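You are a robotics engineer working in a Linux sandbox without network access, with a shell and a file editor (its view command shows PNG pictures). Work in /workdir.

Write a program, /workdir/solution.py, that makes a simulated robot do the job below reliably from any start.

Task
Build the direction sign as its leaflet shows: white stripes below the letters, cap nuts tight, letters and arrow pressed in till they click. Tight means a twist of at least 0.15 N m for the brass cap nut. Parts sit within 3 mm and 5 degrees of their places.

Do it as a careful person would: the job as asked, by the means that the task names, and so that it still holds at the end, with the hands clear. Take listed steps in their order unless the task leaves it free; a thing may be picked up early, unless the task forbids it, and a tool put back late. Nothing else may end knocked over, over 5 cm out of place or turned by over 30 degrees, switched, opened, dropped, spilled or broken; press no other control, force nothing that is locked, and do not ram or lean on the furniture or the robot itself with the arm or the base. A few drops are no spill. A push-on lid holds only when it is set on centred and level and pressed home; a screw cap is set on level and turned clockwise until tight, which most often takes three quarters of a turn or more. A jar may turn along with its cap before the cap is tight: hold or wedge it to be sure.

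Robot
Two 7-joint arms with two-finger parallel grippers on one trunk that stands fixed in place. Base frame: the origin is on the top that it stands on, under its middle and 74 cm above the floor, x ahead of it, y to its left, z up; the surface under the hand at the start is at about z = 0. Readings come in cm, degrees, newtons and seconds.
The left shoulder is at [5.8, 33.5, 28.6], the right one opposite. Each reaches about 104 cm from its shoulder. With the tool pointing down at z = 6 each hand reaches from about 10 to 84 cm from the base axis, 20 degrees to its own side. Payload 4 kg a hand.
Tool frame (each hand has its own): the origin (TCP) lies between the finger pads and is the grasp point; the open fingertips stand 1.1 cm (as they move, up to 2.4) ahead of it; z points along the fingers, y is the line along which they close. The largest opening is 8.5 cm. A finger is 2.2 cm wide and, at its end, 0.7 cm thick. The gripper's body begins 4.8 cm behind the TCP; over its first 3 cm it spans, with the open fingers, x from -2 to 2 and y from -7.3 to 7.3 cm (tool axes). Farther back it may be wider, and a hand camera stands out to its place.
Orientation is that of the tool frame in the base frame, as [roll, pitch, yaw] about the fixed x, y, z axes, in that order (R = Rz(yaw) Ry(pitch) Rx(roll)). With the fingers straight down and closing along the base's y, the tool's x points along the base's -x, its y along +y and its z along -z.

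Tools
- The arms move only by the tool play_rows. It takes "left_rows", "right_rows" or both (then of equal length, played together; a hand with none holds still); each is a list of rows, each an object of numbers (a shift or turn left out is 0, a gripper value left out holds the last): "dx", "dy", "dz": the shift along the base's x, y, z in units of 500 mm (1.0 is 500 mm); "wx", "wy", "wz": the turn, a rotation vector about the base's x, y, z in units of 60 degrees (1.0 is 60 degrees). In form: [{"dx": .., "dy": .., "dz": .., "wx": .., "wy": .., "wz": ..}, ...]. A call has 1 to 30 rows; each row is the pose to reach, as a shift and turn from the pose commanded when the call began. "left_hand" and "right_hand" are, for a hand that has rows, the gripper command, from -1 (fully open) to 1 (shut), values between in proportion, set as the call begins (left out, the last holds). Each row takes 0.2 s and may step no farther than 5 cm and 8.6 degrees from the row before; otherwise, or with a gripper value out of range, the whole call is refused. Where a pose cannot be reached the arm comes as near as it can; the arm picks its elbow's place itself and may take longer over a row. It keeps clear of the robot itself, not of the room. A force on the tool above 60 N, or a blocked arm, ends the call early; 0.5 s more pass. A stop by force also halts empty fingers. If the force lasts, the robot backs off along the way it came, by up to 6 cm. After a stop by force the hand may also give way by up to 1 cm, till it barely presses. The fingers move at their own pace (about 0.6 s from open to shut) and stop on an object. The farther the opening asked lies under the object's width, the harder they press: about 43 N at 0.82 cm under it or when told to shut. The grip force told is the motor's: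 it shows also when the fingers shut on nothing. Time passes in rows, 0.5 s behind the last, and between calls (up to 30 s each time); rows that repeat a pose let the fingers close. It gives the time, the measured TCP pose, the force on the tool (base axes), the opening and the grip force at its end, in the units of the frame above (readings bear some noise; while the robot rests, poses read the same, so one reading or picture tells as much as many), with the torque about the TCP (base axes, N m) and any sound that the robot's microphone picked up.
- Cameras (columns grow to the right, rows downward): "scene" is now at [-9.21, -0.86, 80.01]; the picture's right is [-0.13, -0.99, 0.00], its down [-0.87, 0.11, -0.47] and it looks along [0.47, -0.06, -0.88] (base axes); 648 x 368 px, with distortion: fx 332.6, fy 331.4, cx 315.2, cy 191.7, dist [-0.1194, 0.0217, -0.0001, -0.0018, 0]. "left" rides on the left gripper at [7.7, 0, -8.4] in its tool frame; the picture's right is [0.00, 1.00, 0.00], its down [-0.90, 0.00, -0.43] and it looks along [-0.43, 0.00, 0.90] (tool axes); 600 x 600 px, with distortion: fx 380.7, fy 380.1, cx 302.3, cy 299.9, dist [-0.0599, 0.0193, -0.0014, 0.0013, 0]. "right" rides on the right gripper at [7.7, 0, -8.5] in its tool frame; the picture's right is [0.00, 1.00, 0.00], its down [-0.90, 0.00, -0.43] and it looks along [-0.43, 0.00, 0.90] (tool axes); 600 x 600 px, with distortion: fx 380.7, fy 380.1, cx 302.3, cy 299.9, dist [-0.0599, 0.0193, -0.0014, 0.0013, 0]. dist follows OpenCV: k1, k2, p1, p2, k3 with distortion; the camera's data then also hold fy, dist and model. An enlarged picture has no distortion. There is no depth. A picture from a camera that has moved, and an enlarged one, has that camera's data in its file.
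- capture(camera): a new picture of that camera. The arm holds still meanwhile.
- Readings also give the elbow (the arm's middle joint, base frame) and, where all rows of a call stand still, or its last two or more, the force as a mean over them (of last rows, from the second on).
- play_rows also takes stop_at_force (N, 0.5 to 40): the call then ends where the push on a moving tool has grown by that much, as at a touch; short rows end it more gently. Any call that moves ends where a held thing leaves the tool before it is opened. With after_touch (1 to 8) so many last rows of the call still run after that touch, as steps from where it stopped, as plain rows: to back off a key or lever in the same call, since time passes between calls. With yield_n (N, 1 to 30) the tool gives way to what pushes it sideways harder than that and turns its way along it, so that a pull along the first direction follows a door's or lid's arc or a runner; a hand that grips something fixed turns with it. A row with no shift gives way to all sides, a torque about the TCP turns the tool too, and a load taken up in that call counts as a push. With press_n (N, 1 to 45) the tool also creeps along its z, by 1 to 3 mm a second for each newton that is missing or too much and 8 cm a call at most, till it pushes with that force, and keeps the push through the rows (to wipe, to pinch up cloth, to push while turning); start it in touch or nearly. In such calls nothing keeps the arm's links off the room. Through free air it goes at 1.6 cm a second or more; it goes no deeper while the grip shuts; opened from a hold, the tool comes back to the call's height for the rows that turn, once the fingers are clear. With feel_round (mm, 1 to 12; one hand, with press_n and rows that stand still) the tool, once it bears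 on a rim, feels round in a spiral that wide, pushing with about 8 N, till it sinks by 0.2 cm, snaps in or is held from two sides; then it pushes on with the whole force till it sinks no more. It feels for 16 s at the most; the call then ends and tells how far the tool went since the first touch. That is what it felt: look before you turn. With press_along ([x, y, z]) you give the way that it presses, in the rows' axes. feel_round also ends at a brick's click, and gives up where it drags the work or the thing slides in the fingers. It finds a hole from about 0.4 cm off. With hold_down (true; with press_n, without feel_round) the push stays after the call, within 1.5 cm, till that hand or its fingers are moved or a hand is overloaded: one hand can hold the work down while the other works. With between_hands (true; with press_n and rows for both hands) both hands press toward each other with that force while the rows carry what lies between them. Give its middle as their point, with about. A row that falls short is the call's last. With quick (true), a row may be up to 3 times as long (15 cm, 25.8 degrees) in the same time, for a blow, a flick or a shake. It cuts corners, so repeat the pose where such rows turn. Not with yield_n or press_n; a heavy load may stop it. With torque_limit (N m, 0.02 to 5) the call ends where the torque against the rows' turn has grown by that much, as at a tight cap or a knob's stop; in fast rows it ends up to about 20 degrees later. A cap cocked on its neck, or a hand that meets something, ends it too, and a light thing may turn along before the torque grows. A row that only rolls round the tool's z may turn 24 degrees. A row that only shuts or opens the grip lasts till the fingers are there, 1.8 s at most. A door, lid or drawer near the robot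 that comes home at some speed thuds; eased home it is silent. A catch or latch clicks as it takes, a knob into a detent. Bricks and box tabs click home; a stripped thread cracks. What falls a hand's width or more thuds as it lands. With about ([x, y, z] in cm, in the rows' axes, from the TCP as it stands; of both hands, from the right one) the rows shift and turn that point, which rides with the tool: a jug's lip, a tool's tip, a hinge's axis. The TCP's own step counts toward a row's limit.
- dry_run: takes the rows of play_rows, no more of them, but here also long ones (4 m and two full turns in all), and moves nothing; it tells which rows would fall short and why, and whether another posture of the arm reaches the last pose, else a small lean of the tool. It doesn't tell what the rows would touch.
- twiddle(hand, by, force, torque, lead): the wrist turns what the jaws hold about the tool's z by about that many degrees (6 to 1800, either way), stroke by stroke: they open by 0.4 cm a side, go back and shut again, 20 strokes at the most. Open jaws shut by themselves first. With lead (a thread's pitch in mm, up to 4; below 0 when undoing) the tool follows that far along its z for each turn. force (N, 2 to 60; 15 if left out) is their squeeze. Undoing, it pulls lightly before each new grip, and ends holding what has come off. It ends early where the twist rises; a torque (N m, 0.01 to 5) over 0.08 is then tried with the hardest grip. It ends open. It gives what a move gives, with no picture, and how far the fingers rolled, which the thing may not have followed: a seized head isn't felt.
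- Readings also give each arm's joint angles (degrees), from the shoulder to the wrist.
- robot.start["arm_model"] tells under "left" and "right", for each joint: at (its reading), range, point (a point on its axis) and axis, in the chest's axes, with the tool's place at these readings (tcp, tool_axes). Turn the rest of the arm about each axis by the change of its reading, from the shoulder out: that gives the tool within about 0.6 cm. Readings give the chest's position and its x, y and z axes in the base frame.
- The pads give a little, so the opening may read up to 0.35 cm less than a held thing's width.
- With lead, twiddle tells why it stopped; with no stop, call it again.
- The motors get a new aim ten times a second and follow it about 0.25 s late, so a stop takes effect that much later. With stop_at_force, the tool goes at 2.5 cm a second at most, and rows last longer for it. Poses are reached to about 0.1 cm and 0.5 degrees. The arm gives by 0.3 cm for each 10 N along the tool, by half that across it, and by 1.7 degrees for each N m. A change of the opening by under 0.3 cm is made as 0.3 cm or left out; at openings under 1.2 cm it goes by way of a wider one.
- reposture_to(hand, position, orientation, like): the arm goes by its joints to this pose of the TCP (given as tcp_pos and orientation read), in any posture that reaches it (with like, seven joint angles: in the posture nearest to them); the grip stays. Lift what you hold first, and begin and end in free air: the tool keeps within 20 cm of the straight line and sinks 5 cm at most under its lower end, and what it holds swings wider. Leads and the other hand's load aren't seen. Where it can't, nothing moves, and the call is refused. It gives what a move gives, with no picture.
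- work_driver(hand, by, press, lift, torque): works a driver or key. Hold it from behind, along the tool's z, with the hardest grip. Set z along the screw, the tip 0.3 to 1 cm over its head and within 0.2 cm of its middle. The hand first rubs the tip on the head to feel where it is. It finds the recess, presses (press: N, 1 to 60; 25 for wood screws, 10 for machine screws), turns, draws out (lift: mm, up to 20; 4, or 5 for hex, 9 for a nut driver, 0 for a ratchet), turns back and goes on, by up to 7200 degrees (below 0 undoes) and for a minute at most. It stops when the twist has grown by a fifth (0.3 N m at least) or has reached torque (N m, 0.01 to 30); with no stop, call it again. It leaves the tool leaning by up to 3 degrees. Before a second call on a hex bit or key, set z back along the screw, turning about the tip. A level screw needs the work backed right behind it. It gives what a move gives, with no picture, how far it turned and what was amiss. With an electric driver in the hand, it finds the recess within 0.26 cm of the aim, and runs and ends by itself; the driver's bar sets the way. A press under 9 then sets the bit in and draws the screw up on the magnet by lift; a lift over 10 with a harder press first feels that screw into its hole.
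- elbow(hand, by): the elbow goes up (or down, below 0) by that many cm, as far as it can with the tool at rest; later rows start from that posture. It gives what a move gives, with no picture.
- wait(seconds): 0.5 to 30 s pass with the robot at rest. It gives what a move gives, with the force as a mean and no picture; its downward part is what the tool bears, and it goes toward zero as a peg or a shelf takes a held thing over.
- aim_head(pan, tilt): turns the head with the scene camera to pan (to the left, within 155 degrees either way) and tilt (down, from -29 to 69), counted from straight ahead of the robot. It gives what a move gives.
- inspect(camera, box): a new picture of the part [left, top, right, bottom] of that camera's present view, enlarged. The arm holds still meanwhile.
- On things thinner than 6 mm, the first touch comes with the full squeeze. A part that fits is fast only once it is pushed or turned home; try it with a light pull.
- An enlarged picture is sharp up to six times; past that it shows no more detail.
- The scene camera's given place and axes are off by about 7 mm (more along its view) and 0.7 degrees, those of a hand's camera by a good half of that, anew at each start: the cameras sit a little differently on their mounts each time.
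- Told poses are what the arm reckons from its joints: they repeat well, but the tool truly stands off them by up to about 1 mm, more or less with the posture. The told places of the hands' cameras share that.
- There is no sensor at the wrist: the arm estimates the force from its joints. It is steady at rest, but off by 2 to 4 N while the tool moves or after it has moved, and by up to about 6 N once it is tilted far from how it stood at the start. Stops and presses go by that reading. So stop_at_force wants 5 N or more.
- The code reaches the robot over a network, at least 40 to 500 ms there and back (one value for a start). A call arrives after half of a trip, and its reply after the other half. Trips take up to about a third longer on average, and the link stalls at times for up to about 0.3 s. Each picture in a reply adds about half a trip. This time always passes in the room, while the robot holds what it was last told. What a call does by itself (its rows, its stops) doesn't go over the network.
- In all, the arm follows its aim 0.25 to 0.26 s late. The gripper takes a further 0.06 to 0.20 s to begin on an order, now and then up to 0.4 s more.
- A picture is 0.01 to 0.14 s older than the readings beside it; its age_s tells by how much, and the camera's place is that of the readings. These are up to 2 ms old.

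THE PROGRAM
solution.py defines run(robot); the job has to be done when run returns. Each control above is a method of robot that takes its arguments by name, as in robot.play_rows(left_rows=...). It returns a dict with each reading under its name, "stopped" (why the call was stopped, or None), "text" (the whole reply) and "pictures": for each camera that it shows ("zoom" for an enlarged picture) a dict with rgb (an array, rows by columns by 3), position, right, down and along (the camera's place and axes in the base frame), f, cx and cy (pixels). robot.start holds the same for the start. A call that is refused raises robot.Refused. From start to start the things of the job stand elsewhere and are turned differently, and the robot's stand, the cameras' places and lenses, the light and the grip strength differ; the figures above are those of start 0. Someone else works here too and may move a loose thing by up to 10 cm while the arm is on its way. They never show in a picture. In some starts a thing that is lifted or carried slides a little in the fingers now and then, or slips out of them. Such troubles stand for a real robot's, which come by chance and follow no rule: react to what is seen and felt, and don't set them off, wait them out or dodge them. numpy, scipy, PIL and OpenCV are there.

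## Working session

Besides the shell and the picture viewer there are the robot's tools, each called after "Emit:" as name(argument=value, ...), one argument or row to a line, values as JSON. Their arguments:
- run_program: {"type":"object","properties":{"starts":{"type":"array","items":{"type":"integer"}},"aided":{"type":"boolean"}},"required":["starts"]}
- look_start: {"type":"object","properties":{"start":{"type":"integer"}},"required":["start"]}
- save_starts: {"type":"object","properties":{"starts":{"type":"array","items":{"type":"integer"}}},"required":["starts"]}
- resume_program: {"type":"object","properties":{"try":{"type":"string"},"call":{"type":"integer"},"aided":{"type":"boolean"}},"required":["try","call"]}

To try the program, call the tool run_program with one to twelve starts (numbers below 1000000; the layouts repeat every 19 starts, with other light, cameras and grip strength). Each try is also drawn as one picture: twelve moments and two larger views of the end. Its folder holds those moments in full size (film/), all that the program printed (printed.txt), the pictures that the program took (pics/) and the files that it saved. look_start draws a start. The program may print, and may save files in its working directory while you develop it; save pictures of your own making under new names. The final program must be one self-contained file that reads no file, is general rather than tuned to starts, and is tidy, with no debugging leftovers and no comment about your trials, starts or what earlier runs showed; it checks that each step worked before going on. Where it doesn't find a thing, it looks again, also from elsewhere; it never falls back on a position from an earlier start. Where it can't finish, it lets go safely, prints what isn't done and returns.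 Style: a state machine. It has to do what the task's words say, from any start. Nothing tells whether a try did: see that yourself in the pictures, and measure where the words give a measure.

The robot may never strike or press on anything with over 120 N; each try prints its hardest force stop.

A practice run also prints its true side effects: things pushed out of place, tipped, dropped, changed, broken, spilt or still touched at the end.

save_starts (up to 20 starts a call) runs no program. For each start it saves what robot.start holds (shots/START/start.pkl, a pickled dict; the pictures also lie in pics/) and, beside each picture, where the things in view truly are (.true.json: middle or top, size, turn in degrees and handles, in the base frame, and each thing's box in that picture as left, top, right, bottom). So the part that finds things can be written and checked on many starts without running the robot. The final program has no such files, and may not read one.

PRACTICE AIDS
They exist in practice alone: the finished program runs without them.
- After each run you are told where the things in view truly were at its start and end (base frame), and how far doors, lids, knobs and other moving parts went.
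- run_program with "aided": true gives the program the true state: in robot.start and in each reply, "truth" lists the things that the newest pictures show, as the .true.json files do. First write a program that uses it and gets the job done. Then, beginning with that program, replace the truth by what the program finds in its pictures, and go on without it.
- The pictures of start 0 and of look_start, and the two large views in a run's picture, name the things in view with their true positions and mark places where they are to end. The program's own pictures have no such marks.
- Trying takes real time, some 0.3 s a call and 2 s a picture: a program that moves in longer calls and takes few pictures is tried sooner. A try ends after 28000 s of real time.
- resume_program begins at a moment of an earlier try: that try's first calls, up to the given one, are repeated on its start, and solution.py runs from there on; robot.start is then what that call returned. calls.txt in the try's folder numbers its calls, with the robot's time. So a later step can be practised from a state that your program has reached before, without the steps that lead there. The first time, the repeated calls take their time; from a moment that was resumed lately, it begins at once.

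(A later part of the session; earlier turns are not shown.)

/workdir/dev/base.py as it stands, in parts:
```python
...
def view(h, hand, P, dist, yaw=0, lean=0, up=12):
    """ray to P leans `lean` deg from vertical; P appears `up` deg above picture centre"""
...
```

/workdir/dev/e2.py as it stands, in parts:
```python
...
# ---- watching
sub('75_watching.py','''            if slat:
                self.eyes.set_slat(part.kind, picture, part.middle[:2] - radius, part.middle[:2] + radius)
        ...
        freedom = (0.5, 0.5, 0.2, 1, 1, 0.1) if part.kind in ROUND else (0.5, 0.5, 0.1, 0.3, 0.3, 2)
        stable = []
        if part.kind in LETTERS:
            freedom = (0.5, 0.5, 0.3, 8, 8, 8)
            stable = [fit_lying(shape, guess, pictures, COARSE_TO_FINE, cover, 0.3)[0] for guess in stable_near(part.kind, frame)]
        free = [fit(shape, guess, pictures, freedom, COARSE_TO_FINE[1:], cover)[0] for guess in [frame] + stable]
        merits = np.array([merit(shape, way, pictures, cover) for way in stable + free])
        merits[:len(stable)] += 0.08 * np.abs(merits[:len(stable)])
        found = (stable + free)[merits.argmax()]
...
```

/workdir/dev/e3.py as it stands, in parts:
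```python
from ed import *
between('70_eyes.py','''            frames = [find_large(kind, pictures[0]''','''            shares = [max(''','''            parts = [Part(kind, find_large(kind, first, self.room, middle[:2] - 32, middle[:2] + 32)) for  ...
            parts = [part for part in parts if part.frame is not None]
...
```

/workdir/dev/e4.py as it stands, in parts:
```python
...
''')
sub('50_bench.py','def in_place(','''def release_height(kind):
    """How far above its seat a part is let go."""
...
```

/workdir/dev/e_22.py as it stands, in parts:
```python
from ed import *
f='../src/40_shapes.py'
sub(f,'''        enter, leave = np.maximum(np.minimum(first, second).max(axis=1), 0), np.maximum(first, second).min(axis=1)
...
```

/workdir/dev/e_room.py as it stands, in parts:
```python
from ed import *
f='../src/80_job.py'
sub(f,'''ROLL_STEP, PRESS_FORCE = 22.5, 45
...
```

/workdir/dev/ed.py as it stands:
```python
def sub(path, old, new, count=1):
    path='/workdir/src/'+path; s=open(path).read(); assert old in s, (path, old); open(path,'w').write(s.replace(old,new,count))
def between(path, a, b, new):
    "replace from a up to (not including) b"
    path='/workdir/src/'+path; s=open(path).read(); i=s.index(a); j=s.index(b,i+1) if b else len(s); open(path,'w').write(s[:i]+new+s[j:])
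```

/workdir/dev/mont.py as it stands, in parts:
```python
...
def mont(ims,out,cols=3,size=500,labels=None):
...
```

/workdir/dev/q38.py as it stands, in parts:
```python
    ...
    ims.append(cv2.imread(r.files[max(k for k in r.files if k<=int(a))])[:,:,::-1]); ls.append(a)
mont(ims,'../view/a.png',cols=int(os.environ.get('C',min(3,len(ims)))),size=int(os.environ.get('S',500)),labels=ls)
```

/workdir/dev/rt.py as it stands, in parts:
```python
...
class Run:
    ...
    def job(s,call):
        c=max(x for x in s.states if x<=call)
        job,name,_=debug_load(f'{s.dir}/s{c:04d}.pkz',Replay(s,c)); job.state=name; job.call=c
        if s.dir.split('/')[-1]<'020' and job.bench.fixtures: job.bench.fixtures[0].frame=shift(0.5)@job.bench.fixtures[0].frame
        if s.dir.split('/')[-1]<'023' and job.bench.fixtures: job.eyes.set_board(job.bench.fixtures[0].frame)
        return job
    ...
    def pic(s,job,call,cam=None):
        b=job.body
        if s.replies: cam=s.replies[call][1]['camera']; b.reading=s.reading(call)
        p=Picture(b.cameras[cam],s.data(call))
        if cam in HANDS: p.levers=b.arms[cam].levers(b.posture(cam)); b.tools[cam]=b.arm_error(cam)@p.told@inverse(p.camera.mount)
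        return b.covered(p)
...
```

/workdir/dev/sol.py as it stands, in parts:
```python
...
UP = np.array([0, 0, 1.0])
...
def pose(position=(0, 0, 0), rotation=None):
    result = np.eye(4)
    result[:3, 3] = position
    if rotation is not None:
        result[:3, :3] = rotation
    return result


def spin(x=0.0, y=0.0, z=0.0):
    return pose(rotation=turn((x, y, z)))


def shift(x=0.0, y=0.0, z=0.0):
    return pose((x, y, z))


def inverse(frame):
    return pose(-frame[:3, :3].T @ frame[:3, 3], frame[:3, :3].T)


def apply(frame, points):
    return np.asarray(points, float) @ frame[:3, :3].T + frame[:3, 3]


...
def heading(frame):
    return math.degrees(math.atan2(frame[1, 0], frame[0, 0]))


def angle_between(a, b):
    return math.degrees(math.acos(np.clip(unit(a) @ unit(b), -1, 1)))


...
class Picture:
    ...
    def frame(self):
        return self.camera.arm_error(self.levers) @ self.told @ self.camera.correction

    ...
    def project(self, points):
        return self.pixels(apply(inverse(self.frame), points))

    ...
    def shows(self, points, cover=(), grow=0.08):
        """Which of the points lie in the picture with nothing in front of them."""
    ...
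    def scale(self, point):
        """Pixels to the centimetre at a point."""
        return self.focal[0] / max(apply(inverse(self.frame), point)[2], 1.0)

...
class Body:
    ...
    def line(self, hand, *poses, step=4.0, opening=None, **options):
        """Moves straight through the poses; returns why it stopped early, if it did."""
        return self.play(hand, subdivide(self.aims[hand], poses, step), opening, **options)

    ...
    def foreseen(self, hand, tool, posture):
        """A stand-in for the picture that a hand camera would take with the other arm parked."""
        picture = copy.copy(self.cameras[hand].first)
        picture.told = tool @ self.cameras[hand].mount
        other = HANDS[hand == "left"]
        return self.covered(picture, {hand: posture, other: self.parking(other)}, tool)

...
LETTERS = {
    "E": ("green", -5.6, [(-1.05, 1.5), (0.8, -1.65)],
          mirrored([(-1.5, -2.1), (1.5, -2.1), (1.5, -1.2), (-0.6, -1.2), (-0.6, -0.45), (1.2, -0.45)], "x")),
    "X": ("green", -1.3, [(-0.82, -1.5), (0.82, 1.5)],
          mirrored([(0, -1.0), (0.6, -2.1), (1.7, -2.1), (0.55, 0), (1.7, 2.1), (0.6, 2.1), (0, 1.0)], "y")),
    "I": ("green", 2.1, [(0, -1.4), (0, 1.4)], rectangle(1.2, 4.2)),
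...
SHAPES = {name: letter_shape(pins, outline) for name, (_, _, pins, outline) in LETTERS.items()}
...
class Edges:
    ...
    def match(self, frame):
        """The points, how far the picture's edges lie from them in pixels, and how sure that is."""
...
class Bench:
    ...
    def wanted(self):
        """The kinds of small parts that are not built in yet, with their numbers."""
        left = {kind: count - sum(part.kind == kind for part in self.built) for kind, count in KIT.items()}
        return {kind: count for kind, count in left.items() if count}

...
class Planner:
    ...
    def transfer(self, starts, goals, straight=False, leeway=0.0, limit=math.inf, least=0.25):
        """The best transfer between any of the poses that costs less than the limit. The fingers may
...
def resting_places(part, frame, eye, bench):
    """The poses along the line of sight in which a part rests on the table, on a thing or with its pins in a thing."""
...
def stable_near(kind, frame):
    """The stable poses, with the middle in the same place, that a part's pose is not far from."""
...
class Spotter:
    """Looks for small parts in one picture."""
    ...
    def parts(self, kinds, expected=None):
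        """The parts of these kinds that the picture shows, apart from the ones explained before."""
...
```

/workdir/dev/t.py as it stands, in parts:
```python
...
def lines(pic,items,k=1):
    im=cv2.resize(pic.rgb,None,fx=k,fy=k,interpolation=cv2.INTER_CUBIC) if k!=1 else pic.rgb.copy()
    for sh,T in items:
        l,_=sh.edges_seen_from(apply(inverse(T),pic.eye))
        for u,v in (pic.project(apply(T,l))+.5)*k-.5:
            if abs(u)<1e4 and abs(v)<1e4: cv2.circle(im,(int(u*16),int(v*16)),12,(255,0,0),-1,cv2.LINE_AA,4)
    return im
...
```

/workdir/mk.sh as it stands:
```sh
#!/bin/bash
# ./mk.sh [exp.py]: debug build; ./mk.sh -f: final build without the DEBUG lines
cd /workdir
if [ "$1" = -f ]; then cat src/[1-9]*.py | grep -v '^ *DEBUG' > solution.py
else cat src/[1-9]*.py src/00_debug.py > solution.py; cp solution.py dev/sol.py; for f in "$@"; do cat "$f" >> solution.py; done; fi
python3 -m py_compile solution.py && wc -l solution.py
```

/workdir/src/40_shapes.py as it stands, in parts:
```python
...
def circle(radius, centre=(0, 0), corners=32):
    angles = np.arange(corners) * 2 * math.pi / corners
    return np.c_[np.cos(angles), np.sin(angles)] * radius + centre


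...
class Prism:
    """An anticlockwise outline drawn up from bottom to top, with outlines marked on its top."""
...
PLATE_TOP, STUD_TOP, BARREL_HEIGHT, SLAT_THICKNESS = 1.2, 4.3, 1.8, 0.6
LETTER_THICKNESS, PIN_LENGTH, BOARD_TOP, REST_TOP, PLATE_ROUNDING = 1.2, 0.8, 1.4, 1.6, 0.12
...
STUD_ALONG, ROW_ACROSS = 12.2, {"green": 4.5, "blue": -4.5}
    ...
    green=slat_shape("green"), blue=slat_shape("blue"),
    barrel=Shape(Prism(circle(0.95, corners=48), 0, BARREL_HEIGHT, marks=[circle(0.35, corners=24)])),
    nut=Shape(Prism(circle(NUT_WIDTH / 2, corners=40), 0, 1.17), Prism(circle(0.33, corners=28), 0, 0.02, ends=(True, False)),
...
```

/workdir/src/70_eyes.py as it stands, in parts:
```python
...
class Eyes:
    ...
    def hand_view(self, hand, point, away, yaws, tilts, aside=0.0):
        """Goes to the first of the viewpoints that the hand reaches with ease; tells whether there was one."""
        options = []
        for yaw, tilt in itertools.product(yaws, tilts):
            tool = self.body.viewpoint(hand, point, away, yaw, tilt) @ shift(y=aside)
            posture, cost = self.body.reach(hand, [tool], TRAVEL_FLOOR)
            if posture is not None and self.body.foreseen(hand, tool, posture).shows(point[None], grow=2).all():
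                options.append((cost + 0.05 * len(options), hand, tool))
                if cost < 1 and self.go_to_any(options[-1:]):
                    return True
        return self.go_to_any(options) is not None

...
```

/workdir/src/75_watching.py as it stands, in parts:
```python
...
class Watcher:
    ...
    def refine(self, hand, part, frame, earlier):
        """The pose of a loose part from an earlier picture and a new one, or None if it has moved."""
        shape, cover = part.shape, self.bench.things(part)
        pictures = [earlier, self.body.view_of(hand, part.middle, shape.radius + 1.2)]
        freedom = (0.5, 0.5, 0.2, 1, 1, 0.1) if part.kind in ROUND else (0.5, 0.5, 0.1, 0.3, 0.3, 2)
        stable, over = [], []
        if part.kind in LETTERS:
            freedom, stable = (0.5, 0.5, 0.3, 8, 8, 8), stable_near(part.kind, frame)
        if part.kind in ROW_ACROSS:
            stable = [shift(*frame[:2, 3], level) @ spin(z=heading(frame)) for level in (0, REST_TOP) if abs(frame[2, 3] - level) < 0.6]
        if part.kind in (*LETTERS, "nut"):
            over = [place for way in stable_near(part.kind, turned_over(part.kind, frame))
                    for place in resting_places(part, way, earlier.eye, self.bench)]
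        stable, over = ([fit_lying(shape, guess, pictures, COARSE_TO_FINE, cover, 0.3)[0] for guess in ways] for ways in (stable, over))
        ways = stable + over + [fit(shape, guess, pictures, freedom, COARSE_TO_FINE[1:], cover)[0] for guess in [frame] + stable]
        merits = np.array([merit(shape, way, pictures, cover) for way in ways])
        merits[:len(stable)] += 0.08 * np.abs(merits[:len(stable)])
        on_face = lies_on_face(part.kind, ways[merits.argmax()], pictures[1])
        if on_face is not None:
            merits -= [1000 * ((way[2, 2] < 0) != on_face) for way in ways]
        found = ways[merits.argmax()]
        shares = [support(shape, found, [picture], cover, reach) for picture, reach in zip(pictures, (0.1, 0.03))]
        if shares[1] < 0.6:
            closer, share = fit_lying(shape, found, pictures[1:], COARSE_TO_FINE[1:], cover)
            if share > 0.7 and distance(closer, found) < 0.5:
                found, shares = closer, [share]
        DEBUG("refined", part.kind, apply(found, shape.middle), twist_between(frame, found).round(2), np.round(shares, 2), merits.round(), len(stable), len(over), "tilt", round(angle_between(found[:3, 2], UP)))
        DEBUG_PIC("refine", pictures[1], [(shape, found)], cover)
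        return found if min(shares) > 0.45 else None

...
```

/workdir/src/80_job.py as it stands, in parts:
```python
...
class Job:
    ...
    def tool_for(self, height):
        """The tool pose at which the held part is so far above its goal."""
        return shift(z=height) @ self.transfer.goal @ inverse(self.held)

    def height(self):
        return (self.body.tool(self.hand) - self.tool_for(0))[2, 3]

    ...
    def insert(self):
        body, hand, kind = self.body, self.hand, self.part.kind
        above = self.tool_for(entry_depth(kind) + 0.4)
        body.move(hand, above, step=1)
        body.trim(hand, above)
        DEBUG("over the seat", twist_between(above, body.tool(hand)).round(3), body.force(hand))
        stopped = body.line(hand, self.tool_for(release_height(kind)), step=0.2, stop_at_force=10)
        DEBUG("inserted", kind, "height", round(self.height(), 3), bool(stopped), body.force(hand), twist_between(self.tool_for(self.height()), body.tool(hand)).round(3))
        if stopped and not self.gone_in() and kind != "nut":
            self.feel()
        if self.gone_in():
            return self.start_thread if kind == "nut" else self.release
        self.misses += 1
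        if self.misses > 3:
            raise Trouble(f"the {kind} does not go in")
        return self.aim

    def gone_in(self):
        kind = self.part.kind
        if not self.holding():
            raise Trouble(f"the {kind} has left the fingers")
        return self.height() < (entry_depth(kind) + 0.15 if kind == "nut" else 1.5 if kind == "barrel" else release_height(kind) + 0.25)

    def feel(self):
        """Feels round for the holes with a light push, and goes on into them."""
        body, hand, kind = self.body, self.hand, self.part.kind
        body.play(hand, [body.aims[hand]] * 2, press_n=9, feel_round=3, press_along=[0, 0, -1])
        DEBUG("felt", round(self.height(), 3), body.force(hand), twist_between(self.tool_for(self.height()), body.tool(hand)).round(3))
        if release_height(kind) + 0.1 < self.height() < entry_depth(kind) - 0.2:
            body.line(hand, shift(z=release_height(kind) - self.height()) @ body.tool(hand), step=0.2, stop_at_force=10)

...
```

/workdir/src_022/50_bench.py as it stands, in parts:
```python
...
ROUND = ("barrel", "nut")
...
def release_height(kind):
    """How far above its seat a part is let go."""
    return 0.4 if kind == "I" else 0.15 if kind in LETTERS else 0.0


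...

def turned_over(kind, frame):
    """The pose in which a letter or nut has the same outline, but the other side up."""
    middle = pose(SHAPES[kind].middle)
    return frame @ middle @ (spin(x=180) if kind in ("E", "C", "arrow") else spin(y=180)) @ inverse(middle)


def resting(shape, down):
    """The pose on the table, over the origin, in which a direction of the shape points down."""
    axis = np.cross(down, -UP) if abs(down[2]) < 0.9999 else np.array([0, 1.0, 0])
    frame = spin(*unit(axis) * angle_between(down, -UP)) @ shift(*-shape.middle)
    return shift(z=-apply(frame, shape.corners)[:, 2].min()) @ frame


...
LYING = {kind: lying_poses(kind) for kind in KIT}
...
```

```bash
cd /workdir/dev && python3 - <<'E'
from ed import *
sub('70_eyes.py','''            if posture is not None and self.body.foreseen(hand, tool, posture).shows(point[None], grow=2).all():
''','''            view = posture is not None and self.body.foreseen(hand, tool, posture)
            if view and view.shows(point[None]).all() and view.shows([0.75 * point + 0.25 * view.eye], grow=2).all():
''')
sub('70_eyes.py','view.shows([0.75 * point + 0.25 * view.eye], grow=2)','view.shows(0.75 * point[None] + 0.25 * view.eye, grow=2)')
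E
W=190 ./L 022_start12 815 925 | grep -vE "==|reposture|large|seen scene$|leaflet"
```

```text
[817 1601s] seen right ('I', [46.4, 14.9, 0.6], 0.48)
[817 1601s] plan I [46.4 14.9 0.6] right by way of [ 38. -13.4 0.6] 90 cost 6.6 grasp 4.2 -90 0.0 0.55 1.0
[819 1607s] refined I [46.404 14.889 0.526] [ 0.07 -0.01 1.22 0.01 179.97 -0.02] [0.87 0.91] [ 55. 109. 51. 52.] 1 1 tilt 90
[819 1607s] plan I [46.4 14.9 0.5] right final [28.8 5.4 3.6] 0 cost 5.2 grasp 4.2 40 -0.41 -0.05 0.43
[824 1622s] refined I [46.424 14.893 0.389] [-0.14 0.01 -0.02 0.01 0.02 -0. ] [0.86 0.84] [92. 36. 86. 87.] 1 1 tilt 90
[824 1622s] plan I [46.4 14.9 0.4] right final [28.8 5.4 3.6] 0 cost 5.7 grasp 4.2 40 -0.55 -0.1 0.37
[827 1625s] refined I [46.424 14.893 0.392] [ 0. -0. -0. -0.06 0.01 -0. ] [0.86 0.85] [96. 40. 89. 90.] 1 1 tilt 90
[830 1630s] gripped 4.2 38.7 [-4.4 -2.1 -1.1] [ 0.047 -0.035 -0.014 0.065 -0.012 0.283]
[835 1638s] in hand I [-0.069 -0.012 0.145 0.147 0.776 0.063] 0.79 opening 4.2
[836 1638s] plate [26.456 0.949 -0.034] -2.17 [-0.053 -0.039 -0.034 -0.038 -0.01 0.106] 0.8 0.81
[839 1641s] in hand I [-0.107 0.009 -0.022 0.057 0.395 -0.029] 0.79 opening 4.2
[840 1641s] plate [26.452 0.952 -0.032] -2.17 [-0.004 0.003 0.003 0.021 0.007 0.003] 0.79 0.82
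[840 1641s] seat green [-0.009 -0.004 -0.002 0. -0. -0.009] 0.9
[841 1644s] over the seat [-0.009 -0.002 0.004 0.101 -0.073 -0.225] [ 0.4 2.2 -0.1]
[842 1646s] inserted I height 0.513 False [0.7 1. 2.4] [ 0.03 -0.034 -0.024 0.101 -0.073 -0.225]
[845 1648s] seated I [ 0.014 0.037 -0.198 -0.115 1.021 0.146] 0.85 [26.474 0.928 -0.037] -2.23
[848 1654s] touch [-0.057 -0.035 0.02 ] [-0.6 0.3 1. ]
[849 1657s] pressed [ 0.033 0.065 -0.02 ] [-7.4 -9.5 44.2] 0
[853 1660s] seated I [ 0.015 0.032 0.082 -2.441 0.876 0.319] 0.45 [26.425 0.951 -0.036] -2.21
[856 1664s] plate [26.466 0.976 -0.012] -2.19 [ 0.04 0.026 0.024 0.031 -0.154 0.017] 0.69 0.66
[858 1666s] seated I [ 0.007 -0.011 0.868 1.402 1.231 0.057] 0.38 [26.433 0.956 -0.013] -2.18
[860 1668s] seen right ('I', [29.2, 5.4, 4.2], 0.92)
[860 1668s] TROUBLE the I is not in its seat [22.5 5.6 17.4] 5.04
[860 1668s] plan I [29.2 5.4 4.2] right final [28.7 5.4 3.6] 0 cost 4.7 grasp 4.2 45 -0.28 0.02 0.54
[862 1672s] seen right ('I', [29.2, 5.4, 4.2], 0.91)
[862 1672s] plan I [29.2 5.4 4.2] right final [28.7 5.4 3.6] 0 cost 4.7 grasp 4.2 -45 0.28 0.02 0.54
[865 1680s] refined I [29.271 5.418 4.041] [ 0.18 -0.02 -0.03 -0.03 1.49 -0.46] [0.99 0.91] [126. 28. 126. 129.] 1 1 tilt 91
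[865 1680s] plan I [29.3 5.4 4. ] right final [28.7 5.4 3.6] 0 cost 6.3 grasp 4.2 -45 0.41 -0.15 0.31
[867 1689s] refined I [29.266 5.41 4.04 ] [ 0. 0.01 0. 0.1 -0.13 0.36] [0.99 0.97] [158. 51. 157. 158.] 1 1 tilt 91
[870 1694s] gripped 4.2 38.3 [-1.4 -3.2 -1.6] [ 0.014 0.003 0.006 0.199 -0.067 -0.139]
[873 1698s] in hand I [-0.016 -0.032 0.116 0.032 -1.838 -0.023] 0.96 opening 4.2
[874 1698s] plate [26.437 0.959 -0.027] -2.22 [ 0.003 0.004 -0.014 -0.033 0.157 -0.033] 0.81 0.83
[877 1701s] in hand I [ 0.083 -0.005 -0.012 0.068 -0.077 -0.035] 0.95 opening 4.2
[878 1701s] plate [26.447 0.953 -0.032] -2.24 [ 0.011 -0.005 -0.005 0.02 0.017 -0.027] 0.79 0.83
[878 1701s] seat green [ 0.023 -0.011 -0.005 -0. -0.009 0.016] 0.91
[880 1705s] over the seat [ 0.009 0.031 0.001 0.043 0.089 -0.128] [0.8 2.5 0.5]
[881 1706s] inserted I height 0.843 False [-0.2 1.3 8.4] [ 0.024 -0.07 -0.022 -0.057 -0.211 -0.127]
[884 1709s] in hand I [-0.079 0.001 0.013 -0.024 -0.125 -0.008] 0.97 opening 4.2
[885 1709s] plate [26.445 0.939 -0.052] -2.22 [-0.002 -0.014 -0.02 -0.055 -0.015 0.028] 0.8 0.83
[888 1712s] in hand I [ 0.033 0. -0.006 -0.007 0.187 0.012] 0.95 opening 4.2
[889 1712s] plate [26.453 0.946 -0.029] -2.21 [ 0.007 0.007 0.022 0.071 -0.049 0.001] 0.78 0.83
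[889 1712s] seat green [-0.026 -0.006 -0.003 -0.001 0. -0.007] 0.91
[890 1714s] over the seat [ 0.089 0.003 0.05 0.056 -0.003 -0.138] [-0.5 2.1 0.2]
[891 1716s] inserted I height 0.833 False [-1.1 0.4 9. ] [ 0.029 0.003 -0.028 -0.044 -0.203 -0.137]
[894 1718s] in hand I [ 0.022 0.003 -0. 0.041 -0.206 -0.003] 0.95 opening 4.2
[895 1718s] plate [26.451 0.941 -0.041] -2.21 [-0.001 -0.005 -0.011 -0.047 0.04 0.001] 0.81 0.83
[898 1721s] in hand I [ 0.033 -0.006 -0.007 -0.03 0.033 -0.002] 0.97 opening 4.2
[899 1721s] plate [26.442 0.941 -0.039] -2.22 [-0.009 -0. 0.002 0.048 -0.025 -0.007] 0.79 0.83
[899 1721s] seat green [-0.023 -0.013 -0.004 -0.001 -0. 0.021] 0.91
[901 1724s] over the seat [ 0.019 -0.003 -0.019 0.003 -0.062 0.037] [-0.2 2. -2. ]
[902 1726s] inserted I height 0.831 False [-0.3 -0.8 6.6] [-0.025 -0.021 0.023 0.035 -0.362 -0.035]
[905 1728s] in hand I [-0.09 0.003 0.015 0.055 -0.091 -0.048] 0.97 opening 4.2
[906 1728s] plate [26.441 0.948 -0.007] -2.2 [-0.001 0.008 0.032 -0.045 0.039 0.021] 0.8 0.82
[909 1732s] in hand I [ 0.037 0. -0.006 -0.023 0.257 0.003] 0.96 opening 4.2
[910 1732s] plate [26.423 0.948 -0.024] -2.21 [-0.018 -0.001 -0.017 0.023 0.028 -0.009] 0.79 0.82
[910 1732s] seat green [ 0.013 -0.004 -0.005 -0. -0.007 -0.007] 0.91
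[911 1733s] over the seat [ 0.022 -0.031 0.052 0.015 0.165 0.065] [0. 3.1 0. ]
[912 1735s] inserted I height 0.837 False [-0.3 2.4 8.8] [-0.004 0.059 0.004 0.047 -0.135 -0.007]
[912 1735s] TROUBLE the I does not go in [30.6 5.2 6.3] 4.2
[918 1746s] plan I [29.2 5.5 4. ] right final [28.7 5.4 3.6] 0 cost 5.7 grasp 4.2 45 -0.41 -0.13 0.38
[920 1748s] seen right ('I', [29.3, 5.4, 4.1], 0.93)
[920 1748s] plan I [29.3 5.4 4.1] right final [28.7 5.4 3.6] 0 cost 4.8 grasp 4.2 40 -0.41 0.05 0.53
[922 1752s] refined I [29.286 5.377 4.061] [-0.07 0.01 -0. 0.01 -0.03 0. ] [1. 0.95] [147. 42. 146. 145.] 1 1 tilt 90
[925 1757s] gripped 4.2 38.5 [-2.9 -2.1 -0.4] [-0.013 0.01 -0.019 -0.051 0.064 -0.042]
```

```bash
cd /workdir/dev && C=4 S=400 ./V 022_start12 819 827 839 845 853 867 877 878_seat; python3 - <<'E'
from rt import *
r=Run('022_start12')
for c in (817,827,839,845,853,860,877,881,888,891):
    for k in range(c,0,-1):
        t=[t for t in r.replies[k][2].get('truth',[]) if t['name'].endswith('letter i')]
        if t: print(c,k,t[0]); break
E
```

```text
817 743 {'name': 'white letter i', 'centre': [44.8, 24.6, 10.4], 'size': [1.2, 4.2, 2.0], 'yaw': 24.0, 'tilt': 55, 'foot_top_z': [8.5, 12.3]}
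827 743 {'name': 'white letter i', 'centre': [44.8, 24.6, 10.4], 'size': [1.2, 4.2, 2.0], 'yaw': 24.0, 'tilt': 55, 'foot_top_z': [8.5, 12.3]}
839 839 {'name': 'white letter i', 'centre': [29.4, 5.4, 7.0], 'size': [1.2, 4.2, 2.0], 'yaw': -170.0, 'tilt': 91, 'foot_top_z': [6.4, 7.6]}
845 845 {'name': 'white letter i', 'centre': [29.5, 5.4, 4.2], 'size': [1.2, 4.2, 2.0], 'yaw': -92.0, 'tilt': 90, 'foot_top_z': [3.6, 4.8]}
853 853 {'name': 'white letter i', 'centre': [29.6, 5.4, 4.2], 'size': [1.2, 4.2, 2.0], 'yaw': -92.0, 'tilt': 90, 'foot_top_z': [3.6, 4.8]}
860 860 {'name': 'white letter i', 'centre': [29.6, 5.4, 4.2], 'size': [1.2, 4.2, 2.0], 'yaw': -92.0, 'tilt': 90, 'foot_top_z': [3.6, 4.8]}
877 877 {'name': 'white letter i', 'centre': [28.8, 5.3, 6.5], 'size': [1.2, 4.2, 2.0], 'yaw': -2.0, 'tilt': 1, 'foot_top_z': [5.5, 7.5]}
881 881 {'name': 'white letter i', 'centre': [29.0, 5.3, 4.6], 'size': [1.2, 4.2, 2.0], 'yaw': -2.0, 'tilt': 0, 'foot_top_z': [3.6, 5.6]}
888 888 {'name': 'white letter i', 'centre': [28.8, 5.3, 6.5], 'size': [1.2, 4.2, 2.0], 'yaw': -2.0, 'tilt': 1, 'foot_top_z': [5.5, 7.5]}
891 891 {'name': 'white letter i', 'centre': [28.9, 5.3, 4.6], 'size': [1.2, 4.2, 2.0], 'yaw': -2.0, 'tilt': 0, 'foot_top_z': [3.6, 5.6]}
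```

View /workdir/view/a.png

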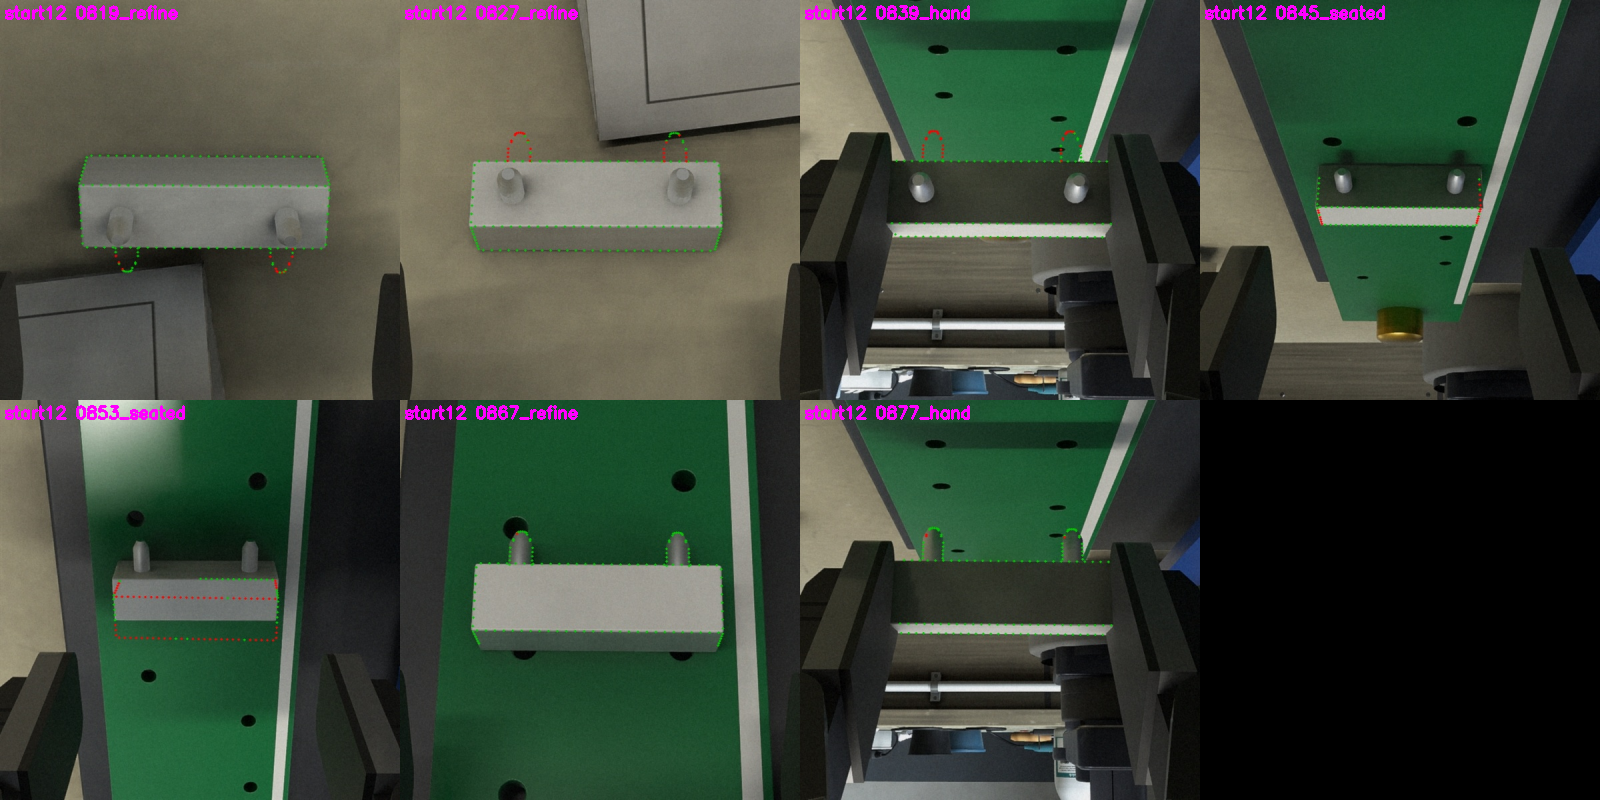

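```bash
cd /workdir/dev && python3 - <<'E'
from ed import *
sub('80_job.py','''        if stopped and not self.gone_in() and kind != "nut":''','''        if not self.gone_in() and kind != "nut":''')
sub('80_job.py','''        stopped = body.line(hand, self.tool_for(release_height(kind)), step=0.2, stop_at_force=10)
''','''        body.line(hand, self.tool_for(release_height(kind)), step=0.2, stop_at_force=10)
''')
sub('80_job.py','''round(self.height(), 3), bool(stopped), body''','''round(self.height(), 3), body''')
sub('50_bench.py','''def turned_over(kind, frame):
    """The pose in which a letter or nut has the same outline, but the other side up."""
    middle = pose(SHAPES[kind].middle)
    return frame @ middle @ (spin(x=180) if kind in ("E", "C", "arrow") else spin(y=180)) @ inverse(middle)
''','''def turned_over(kind, frame, angle=180):
    """The pose in which a letter or nut has the same outline, but another side up."""
    middle = pose(SHAPES[kind].middle)
    return frame @ middle @ (spin(x=angle) if kind in ("E", "C", "arrow") else spin(y=angle)) @ inverse(middle)
''')
sub('75_watching.py','''            over = [place for way in stable_near(part.kind, turned_over(part.kind, frame))
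                    for place in resting_places(part, way, earlier.eye, self.bench)]
''','''            over = [place for angle in ((90, 180, 270) if part.kind == "I" else (180,))
                    for way in stable_near(part.kind, turned_over(part.kind, frame, angle))
                    for place in resting_places(part, way, earlier.eye, self.bench)]
''')
E
cd .. && ./mk.sh && cd dev && python3 - <<'E'
from rt import *
import re,collections
Z=collections.defaultdict(list)
for d in glob.glob('../runs/02[12]_*'):
    for l in open(d+'/log.txt'):
        m=re.match(r'\[(\d+) \d+s\] seated (\w+) \[(.*?)\] ([\d.]+)',l)
        if m and float(m[4])>.5: Z['letter' if m[2] in LETTERS else m[2]].append(float(m[3].split()[2]))
for k,v in Z.items(): print(k,len(v),np.sort(v)[:8],np.percentile(v,[5,50,95]))
print([ (round(angle_between(w[:3,2],UP))) for w in LYING['I'][0]+LYING['I'][2]])
sol.DEBUG_LEVEL=1
r=Run('022_start12')
for c in (819,824,827,865):
    j=r.job(c-1); pic=r.pic(j,c); j.body.view_of=lambda *a:pic
    f=j.watcher.refine(j.hand,j.part,j.transfer.start,j.first_view)
E
```

```text
2808 solution.py
barrel 79 [-0.087 -0.077 -0.07  -0.06  -0.055 -0.051 -0.041 -0.041] [-0.056  0.022  0.119]
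green 17 [-0.189 -0.066 -0.064 -0.049 -0.034 -0.025 -0.02  -0.013] [-0.091 -0.012  0.097]
blue 17 [-0.073 -0.071 -0.071 -0.065 -0.045 -0.031 -0.025 -0.02 ] [-0.071 -0.016  0.049]
nut 204 [-0.128 -0.12  -0.12  -0.103 -0.101 -0.101 -0.099 -0.098] [-0.095  0.02   0.122]
letter 179 [-0.353 -0.198 -0.182 -0.165 -0.122 -0.116 -0.107 -0.102] [-0.091  0.033  0.154]
[90, 90, 0, 90, 90, 180, 53, 53]
refined I [46.402 14.889  0.531] [-0.53 -0.01  0.61  0.02 89.99  0.02] [1.   0.96] [ 55. 211. 109. 160.  51.  52.] 1 3 tilt 180
refined I [46.423 14.896  0.397] [  0.47   0.01   0.58  -0.01 -89.96   0.01] [1.   0.93] [ 92. 152.  36. 192.  86.  87.] 1 3 tilt 180
refined I [46.422 14.897  0.406] [  0.62   0.     0.6   -0.04 -89.98   0.04] [1.   0.95] [ 96. 152.  40. 196.  89.  90.] 1 3 tilt 180
refined I [29.271  5.418  4.041] [ 0.18 -0.02 -0.03 -0.03  1.49 -0.46] [0.99 0.91] [126.   8.  28. 100.  99. 126. 129.] 1 4 tilt 91
```

```bash
cd /workdir/dev && W=190 ./L 022_start5 196 262 | grep -vE "==|reposture|large|seen scene$|leaflet"; C=4 S=400 ./V 022_start5 $(./L 022_start5 200 250 "refined|in hand" | sed -E 's/\[([0-9]+).*/\1/' | head -8)
```

```text
[199 459s] seen left ('barrel', [25.6, -0.9, 1.0], 0.75)
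[199 459s] sweep [25.6 -0.9 1. ] left [22.5 -2.2 2.8] [29.5 0.7 2.8] [-0. 0. -1.]
[205 472s] plan barrel [32.7 2. 0.9] left final [ 40. -30.4 1.1] 0 cost 4.7 grasp 1.88 -45 0.0 -0.0 0.53
[208 479s] seen left ('barrel', [31.3, 1.8, 1.0], 0.42)
[208 479s] plan barrel [31.3 1.8 1. ] right final [ 40. -30.4 1.1] 0 cost 4.9 grasp 1.88 45 0.0 0.05 0.53
[212 491s] refined barrel [31.307 1.89 0.326] [-0.61 0.05 0.05 -1.38 -0.82 -0. ] [0.83 0.72] [-14.] 0 0 tilt 91
[212 491s] TROUBLE the barrel can be neither taken nor pushed from where it lies [29.6 6.1 5.4] 2.76
[229 498s] seen scene ('W', [54.0, 26.3, 1.3], 0.8) ('C', [57.4, 15.5, 1.3], 0.72) ('nut', [48.8, 0.5, 0.6], 0.85)
[229 498s] seen scene ('arrow', [39.6, 34.1, 1.4], 0.83) ('T', [39.6, 2.6, 1.2], 0.73) ('barrel', [31.2, 2.1, 0.9], 0.35)
[229 498s] seen scene ('E', [16.0, 11.8, 1.4], 0.8) ('X', [9.2, 15.5, 1.4], 0.82) ('I', [7.4, 9.1, 0.6], 0.61)
[229 498s] seen scene ('nut', [19.5, -28.1, 0.6], 0.8)
[229 498s] seen scene ('nut', [13.8, -12.8, 0.6], 0.8)
[229 498s] seen scene ('nut', [30.2, -60.0, 0.6], 0.87)
[229 498s] plan barrel [31.2 2.1 0.9] right final [ 40.1 -30.6 1.2] 0 cost 0.2 grasp 1.88 0 0.0 0.75 0.89
[232 523s] seen right ('barrel', [31.3, 1.9, 0.9], 0.42)
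[232 523s] plan barrel [31.3 1.9 0.9] right final [ 40.1 -30.6 1.2] 0 cost 0.2 grasp 1.88 0 0.0 0.75 0.89
[234 528s] refined barrel [31.267 1.869 0.858] [ 0. -0.02 -0.04 -0.21 0.04 -0. ] [0.76 0.67] [-31.] 0 0 tilt 0
[237 533s] gripped 1.89 48.7 [-0.4 -1.4 -0.1] [-0.038 -0.005 -0.04 0.11 0.245 -0.1 ]
[241 541s] in hand barrel [ 0.255 0.02 0.032 -0.025 -2.7 0. ] 0.82 opening 1.89
[242 541s] plate [ 34.872 -18.37 0.041] -87.4 [-0.272 -0.031 0.041 -0.141 -0.088 -0.489] 0.62 0.49
[245 545s] in hand barrel [-0.007 0.005 0.004 0.048 0.323 -0. ] 0.76 opening 1.89
[246 545s] plate [ 34.819 -18.406 -0.02 ] -87.25 [ 0.033 -0.055 -0.061 -0.175 -0.026 0.153] 0.65 0.62
[246 545s] seat stud [ 0.007 0.01 0. -0.001 0.001 -0. ] 0.82
[247 548s] over the seat [ 0.014 -0.008 -0.046 0.069 -0.091 -0.2 ] [-0.1 -3.2 -2.2]
[248 550s] > play_rows ['stopped in row 5 (right hand): touch']
[248 550s] inserted barrel height 3.166 True [-0.3 -3.7 -0.7] [-0.012 -0.001 0.001 0.069 -0.191 -0.2 ]
[249 567s] > play_rows ['the right tool went since the first touch: [-0.37, 0.11, 0.01]']
[249 567s] felt 3.176 [ 1.9 -4.3 4.6] [-0.246 -0.275 0.012 -0.169 0.408 1.199]
[252 570s] in hand barrel [ 0.12 0.006 0.118 0.081 -0.772 -0. ] 0.82 opening 1.89
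[253 570s] plate [ 34.904 -18.345 0.133] -87.24 [-0.056 0.087 0.153 0.446 0.11 0.004] 0.65 0.66
[256 574s] in hand barrel [-0.06 0.009 -0.051 -0.043 0.399 -0. ] 0.73 opening 1.89
[257 574s] plate [ 34.835 -18.371 -0.005] -87.31 [ 0.023 -0.07 -0.137 -0.453 -0.048 -0.071] 0.66 0.62
[257 574s] seat stud [-0.001 0.009 0. -0.001 0. -0. ] 0.84
[258 577s] over the seat [-0.01 -0.037 0.061 -0.052 -0.239 -0.198] [ 0.4 -2.9 -2.2]
[259 579s] > play_rows ['stopped in row 4 (right hand): touch']
[259 579s] inserted barrel height 3.22 True [ 0.1 -2.8 -1.4] [ 0.016 -0.008 -0.001 -0.052 -0.239 -0.198]
[260 596s] > play_rows ['the right tool went since the first touch: [-0.37, -0.03, 0.01]']
[260 596s] felt 3.25 [ 1.2 -3.9 5.4] [-0.327 -0.172 0.018 -0.466 0.362 -0.496]
```

View /workdir/view/a.png

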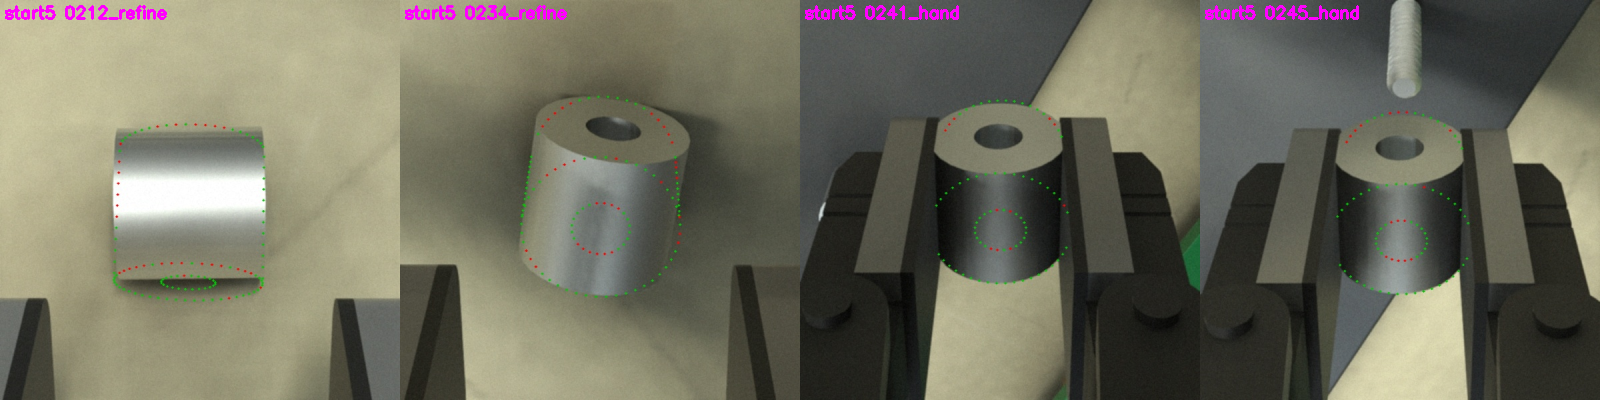

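```bash
cd /workdir/dev && python3 - <<'E'
from ed import *
sub('40_shapes.py','''0, BARREL_HEIGHT, marks=[circle(0.35, corners=24)])),''','''0, BARREL_HEIGHT, marks=[circle(0.35, corners=24)]),
                 Prism(circle(0.35, corners=24), 0, 0.02, ends=(True, False))),''')
sub('50_bench.py','''def resting(shape, down):''','''def look_alikes(kind, frame):
    """The poses that a part's pose may have been mistaken for."""
    if kind in ROUND:
        spot = shift(*apply(frame, SHAPES[kind].middle) - (0, 0, 0.9))
        return [spot @ spin(z=yaw) @ way for way in LYING[kind][0] + LYING[kind][2]
                for yaw in range(0, 1 if abs(way[2, 2]) > 0.5 else 180 if kind == "barrel" else 360, 30)]
    return [way for angle in ((90, 180, 270) if kind == "I" else (180,) * (kind in LETTERS))
            for way in stable_near(kind, turned_over(kind, frame, angle))]


def resting(shape, down):''')
between('75_watching.py','''        stable, over = [], []''','''        stable, over = ([fit_lying''','''        stable = []
        if part.kind in LETTERS:
            freedom, stable = (0.5, 0.5, 0.3, 8, 8, 8), stable_near(part.kind, frame)
        if part.kind in ROW_ACROSS:
            stable = [shift(*frame[:2, 3], level) @ spin(z=heading(frame)) for level in (0, REST_TOP) if abs(frame[2, 3] - level) < 0.6]
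        over = [place for way in look_alikes(part.kind, frame) for place in resting_places(part, way, earlier.eye, self.bench)]
''')
sub('50_bench.py','''    """The pose in which a letter or nut has the same outline''','''    """The pose in which a letter has the same outline''')
E
cd .. && ./mk.sh && cd dev && cat > q24.py <<'E'
from rt import *
import sys
# replays recorded `take` states through the new refine
sol.DEBUG_LEVEL=0
kinds=os.environ.get('K','barrel nut').split()
def go(nm):
    r=Run(nm); out=[]
    for l in open(r.dir+'/log.txt'):
        if '] refined' not in l: continue
        c=int(l[1:].split()[0]); kind=l.split()[3]
        if kind not in kinds: continue
        j=r.job(c-1); pic=r.pic(j,c); j.body.view_of=lambda *a:pic
        got=[]; sol.DEBUG=lambda *a,**k: got.append(a)
        f=j.watcher.refine(j.hand,j.part,j.transfer.start,j.first_view)
        a=got[-1]; m,ns,no=a[5],a[6],a[7]
        tr=[t for t in r.replies[c][2].get('truth',[]) if 'centre' in t and np.linalg.norm(np.array(t['centre'])-a[2])<1.2]
        tt=tr[0].get('tilt',0) if tr else None; 
        if kind=='barrel' and tt is not None: tt=min(tt,180-tt)
        rest=max(np.r_[m[:ns],m[ns+no:]]); over=np.sort(m[ns:ns+no])[::-1][:2]
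        out.append(f"{c}{kind[0]}:{rest:.0f}/{'/'.join(f'{x:.0f}' for x in over)}"+(f'!!t{a[-1]}vs{tt}' if tt is None or abs(tt-a[-1])>15 else f't{tt}'*bool(tt>15))+'None'*(f is None))
    print(nm,*out,flush=True)
for s in sys.argv[1:]: go(s)
E
(python3 q24.py 022_start{2,3,4,5,6} > /tmp/p1.txt 2>&1 & python3 q24.py 022_start{8,9,12,13,15} > /tmp/p2.txt 2>&1; wait; cat /tmp/p1.txt /tmp/p2.txt | cut -c1-700)
```

```text
2816 solution.py
022_start2 95b:96/95/-64 117b:77/75/-59 143b:118/117/-60 168b:105/104/-73 246n:62/61/37 316n:34/33/-6 393n:70/71/33 462n:41/39/10
022_start3 98b:94/94/-67 101b:73/72/-61 155b:107/107/-52 181b:126/126/-28 202b:124/124/-31
022_start4 98b:149/148/-73 122b:102/102/-62 147b:138/138/-45 170b:93/91/-44 256n:72/70/29 272n:68/70/41 343n:-69/-69/-89!!t0vsNoneNone 348n:73/70/27 419n:59/57/23 504n:82/79/54
022_start5 97b:98/99/-33 124b:132/131/-15 153b:108/107/-26 177b:133/134/-17 212b:-15/54/52t90 234b:-31/92/92t90 301b:96/94/-6t90
022_start6 94b:132/129/-26 107b:109/112/111t90 131b:132/133/-30 160b:-17/-31/-32 163b:-15/-17/-36 166b:-48/15/-45 191b:136/137/-21 302n:78/77/72 319n:80/80/49 335n:76/78/57 404n:79/72/54 473n:82/80/60
022_start8 97b:-69/-71/-138!!t0vsNoneNone 106b:124/127/-41 131b:97/94/-50 142b:125/123/-47 166b:58/46/-60 191b:0/-7/-62 221b:58/45/-39
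022_start9 96b:48/45/-59 123b:68/68/-25t90 153b:93/96/-58 180b:45/35/-57 183b:20/21/-63 207b:-1/-13/-53 329n:62/57/42 400n:60/47/20 470n:35/34/5 546n:75/75/43
022_start12 119b:134/134/-24 145b:131/128/-33 169b:130/130/-26 195b:95/95/-43 325n:77/78/63 358n:70/73/41 432n:76/74/59 506n:79/80/70 645n:39/41/41t90 663n:69/68/54
022_start13 133b:120/120/-36 163b:130/133/-47 187b:116/115/-35 213b:132/134/-40 300n:40/40/7 342n:-20/4/-18t90 357n:22/20/19t87 376n:76/73/47 446n:73/69/31 518n:60/57/23 538n:14/17/13!!t180vs0 543n:18/38/-7 546n:13/20/8!!t180vs0 549n:13/42/13 568n:73/71/42 643n:72/72/34
022_start15 101b:114/113/-51 126b:108/106/-60 150b:159/158/-29 173b:142/144/-52 258n:72/67/44 340n:71/69/43 412n:56/52/20 485n:69/70/35
```

```bash
cd /workdir/dev && python3 - <<'E'
from ed import *
sub('75_watching.py','''        merits[:len(stable)] += 0.08 * np.abs(merits[:len(stable)])
''','''        merits[:len(stable)] += 0.08 * np.abs(merits[:len(stable)])
        merits[len(stable):len(stable + over)] -= 10
''')
E
cd .. && ./mk.sh && cd dev && cat > q43.py <<'E'
from rt import *
import sys
# q43 run call kind: the Spotter on one recorded picture, round the true place
r=Run(sys.argv[1]); ims=[]; sol.DEBUG_LEVEL=int(os.environ.get('D',2))
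for a in sys.argv[3:]:
    c=max(k for k in r.files if k<=int(a)); j=r.job(c); p=r.pic(j,c); kind=sys.argv[2]
    name={'arrow':'arrow','nut':'nut','barrel':'barrel'}.get(kind,'letter '+kind.lower())
    t=next(t for k in list(range(c,c+600))+list(range(c,0,-1)) if k in r.replies for t in r.replies[k][2].get('truth',[]) if t['name'].endswith(name)); print(c,t)
    m=np.array(t['centre']); j.bench.loose=[q for q in j.bench.loose if q.kind in ROW_ACROSS]
    S=Spotter(p,j.bench,j.body.room,m[:2]-9,m[:2]+9); found=S.parts(j.bench.wanted())
    print([(q.kind,q.middle.round(1),round(angle_between(q.frame[:3,2],UP)),round(q.worth,2)) for q in found])
    u,v=p.project(m[None])[0].astype(int); h=int(4*p.scale(m)); im=lines(p,[(q.shape,q.frame) for q in found]); ims.append(im[max(v-h,0):v+h,max(u-h,0):u+h])
    ims.append(np.repeat((Spotter(p,j.bench,j.body.room,m[:2]-5,m[:2]+5).evidence['brass' if kind=='nut' else 'white']*255).astype(np.uint8)[:,:,None],3,2))
mont(ims,'../view/a.png',cols=min(6,len(ims)),size=int(os.environ.get('S',260)))
E
D=3 python3 q43.py 022_start13 E 760 762 1638 | cut -c1-150 | head -90
```

```text
2817 solution.py
760 {'name': 'white letter e', 'centre': [44.0, 7.4, 1.5], 'size': [3.0, 4.2, 2.0], 'yaw': 89.0, 'tilt': 90, 'foot_top_z': [0.0, 3.0]}
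[]
762 {'name': 'white letter e', 'centre': [44.0, 7.4, 1.5], 'size': [3.0, 4.2, 2.0], 'yaw': 89.0, 'tilt': 90, 'foot_top_z': [0.0, 3.0]}
  blob white [44.3  7.3  1. ] 7.3
   judge T [44.2  7.4  1.4] 97 0 0.32 0.79 4.828125
   judge arrow [43.7  7.4  1.4] 180 0 0.39 0.69 5.03125
   judge T [44.3  7.2  1.2] -87 18 0.31 0.91 4.171875
   judge arrow [44.3  7.4  1.3] -3 24 0.3 0.74 4.703125
   judge arrow [44.6  7.2  1.3] -1 24 0.48 0.87 4.21875
   judge arrow [44.6  7.4  1.4] -2 0 0.48 0.86 4.46875
   judge arrow [44.6  7.2  1.3] -1 24 0.48 0.88 4.21875
   judge arrow [44.5  7.2  1.4] -2 17 0.55 0.88 4.203125
   judge T [44.   7.6  2.2] 98 31 0.31 0.81 4.890625
   judge T [44.5  7.5  1.7] 69 28 0.3 0.75 4.421875
   judge T [44.3  7.2  1.4] -77 40 0.34 0.9 4.140625
   judge arrow [43.7  7.5  1.7] -176 16 0.5 0.7 4.984375
   judge arrow [43.7  7.5  1.9] 169 21 0.28 0.68 4.953125
   judge arrow [44.6  7.4  1.4] -2 0 0.48 0.86 4.46875
   judge arrow [44.6  7.2  1.3] -1 24 0.47 0.88 4.203125
   judge arrow [44.5  7.3  1.4] -2 16 0.55 0.89 4.25
   judge T [44.7  7.2  1.3] 57 56 0.28 0.95 4.390625
   judge T [44.4  7.3  1.1] -176 90 0.45 1.0 4.25
   judge T [44.2  7.3  1.1] 6 90 0.38 0.95 4.3125
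   judge E [43.9  7.7  1.5] -113 90 0.77 0.86 5.28125
   judge E [43.9  7.2  1.6] 89 67 0.34 0.89 4.28125
  -> ('E', 0.29)
[('E', array([43.9,  7.7,  1.5]), 90, 0.29)]
1638 {'name': 'white letter e', 'centre': [44.0, 7.4, 1.5], 'size': [3.0, 4.2, 2.0], 'yaw': 89.0, 'tilt': 90, 'foot_top_z': [0.0, 3.0]}
  blob white [44.5 11.5  1. ] 10.5
   judge arrow [44.5 10.4  1.3] -1 24 0.41 0.73 10.046875
   judge arrow [44.2 10.4  1.3] 178 24 0.37 0.71 9.96875
   judge T [44.4 10.7  1.2] 68 18 0.25 0.71 9.390625
   judge E [44.5 10.3  1.4] -124 21 0.23 0.69 10.296875
   judge E [44.5 10.4  1.3] 55 18 0.22 0.64 10.125
   judge arrow [44.5  9.8  1.4] 2 0 0.26 0.57 9.921875
   judge arrow [44.5 10.4  1.3] -1 24 0.41 0.73 10.046875
   judge arrow [44.5 10.3  1.4] -6 26 0.46 0.73 9.265625
   judge arrow [44.5 10.2  1.4] -8 26 0.45 0.73 9.296875
   judge T [44.3 10.2  1.5] 69 26 0.39 0.81 7.640625
   judge arrow [44.2 10.3  1.4] 180 26 0.37 0.7 9.203125
   judge C [44.  10.   1.5] -45 26 0.45 0.71 8.734375
   judge T [44.7  9.4  1.7] 28 26 0.5 0.63 9.375
   judge arrow [44.5  9.8  1.4] -1 0 0.28 0.57 9.8125
   judge arrow [44.5 10.4  1.3] -1 24 0.41 0.73 10.046875
   judge arrow [44.5 10.3  1.4] -6 26 0.46 0.73 9.28125
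   judge C [44.  10.   1.5] -43 28 0.37 0.7 8.546875
   judge T [44.  11.5  0.6] -91 180 0.27 0.65 8.53125
   judge T [44.  11.1  0.6] 96 180 0.21 0.59 7.46875
   judge arrow [44.6 11.2  0.6] 175 180 0.2 0.59 9.390625
   judge arrow [44.5 11.3  0.6] 7 180 0.18 0.61 9.515625
  -> None
[]
```

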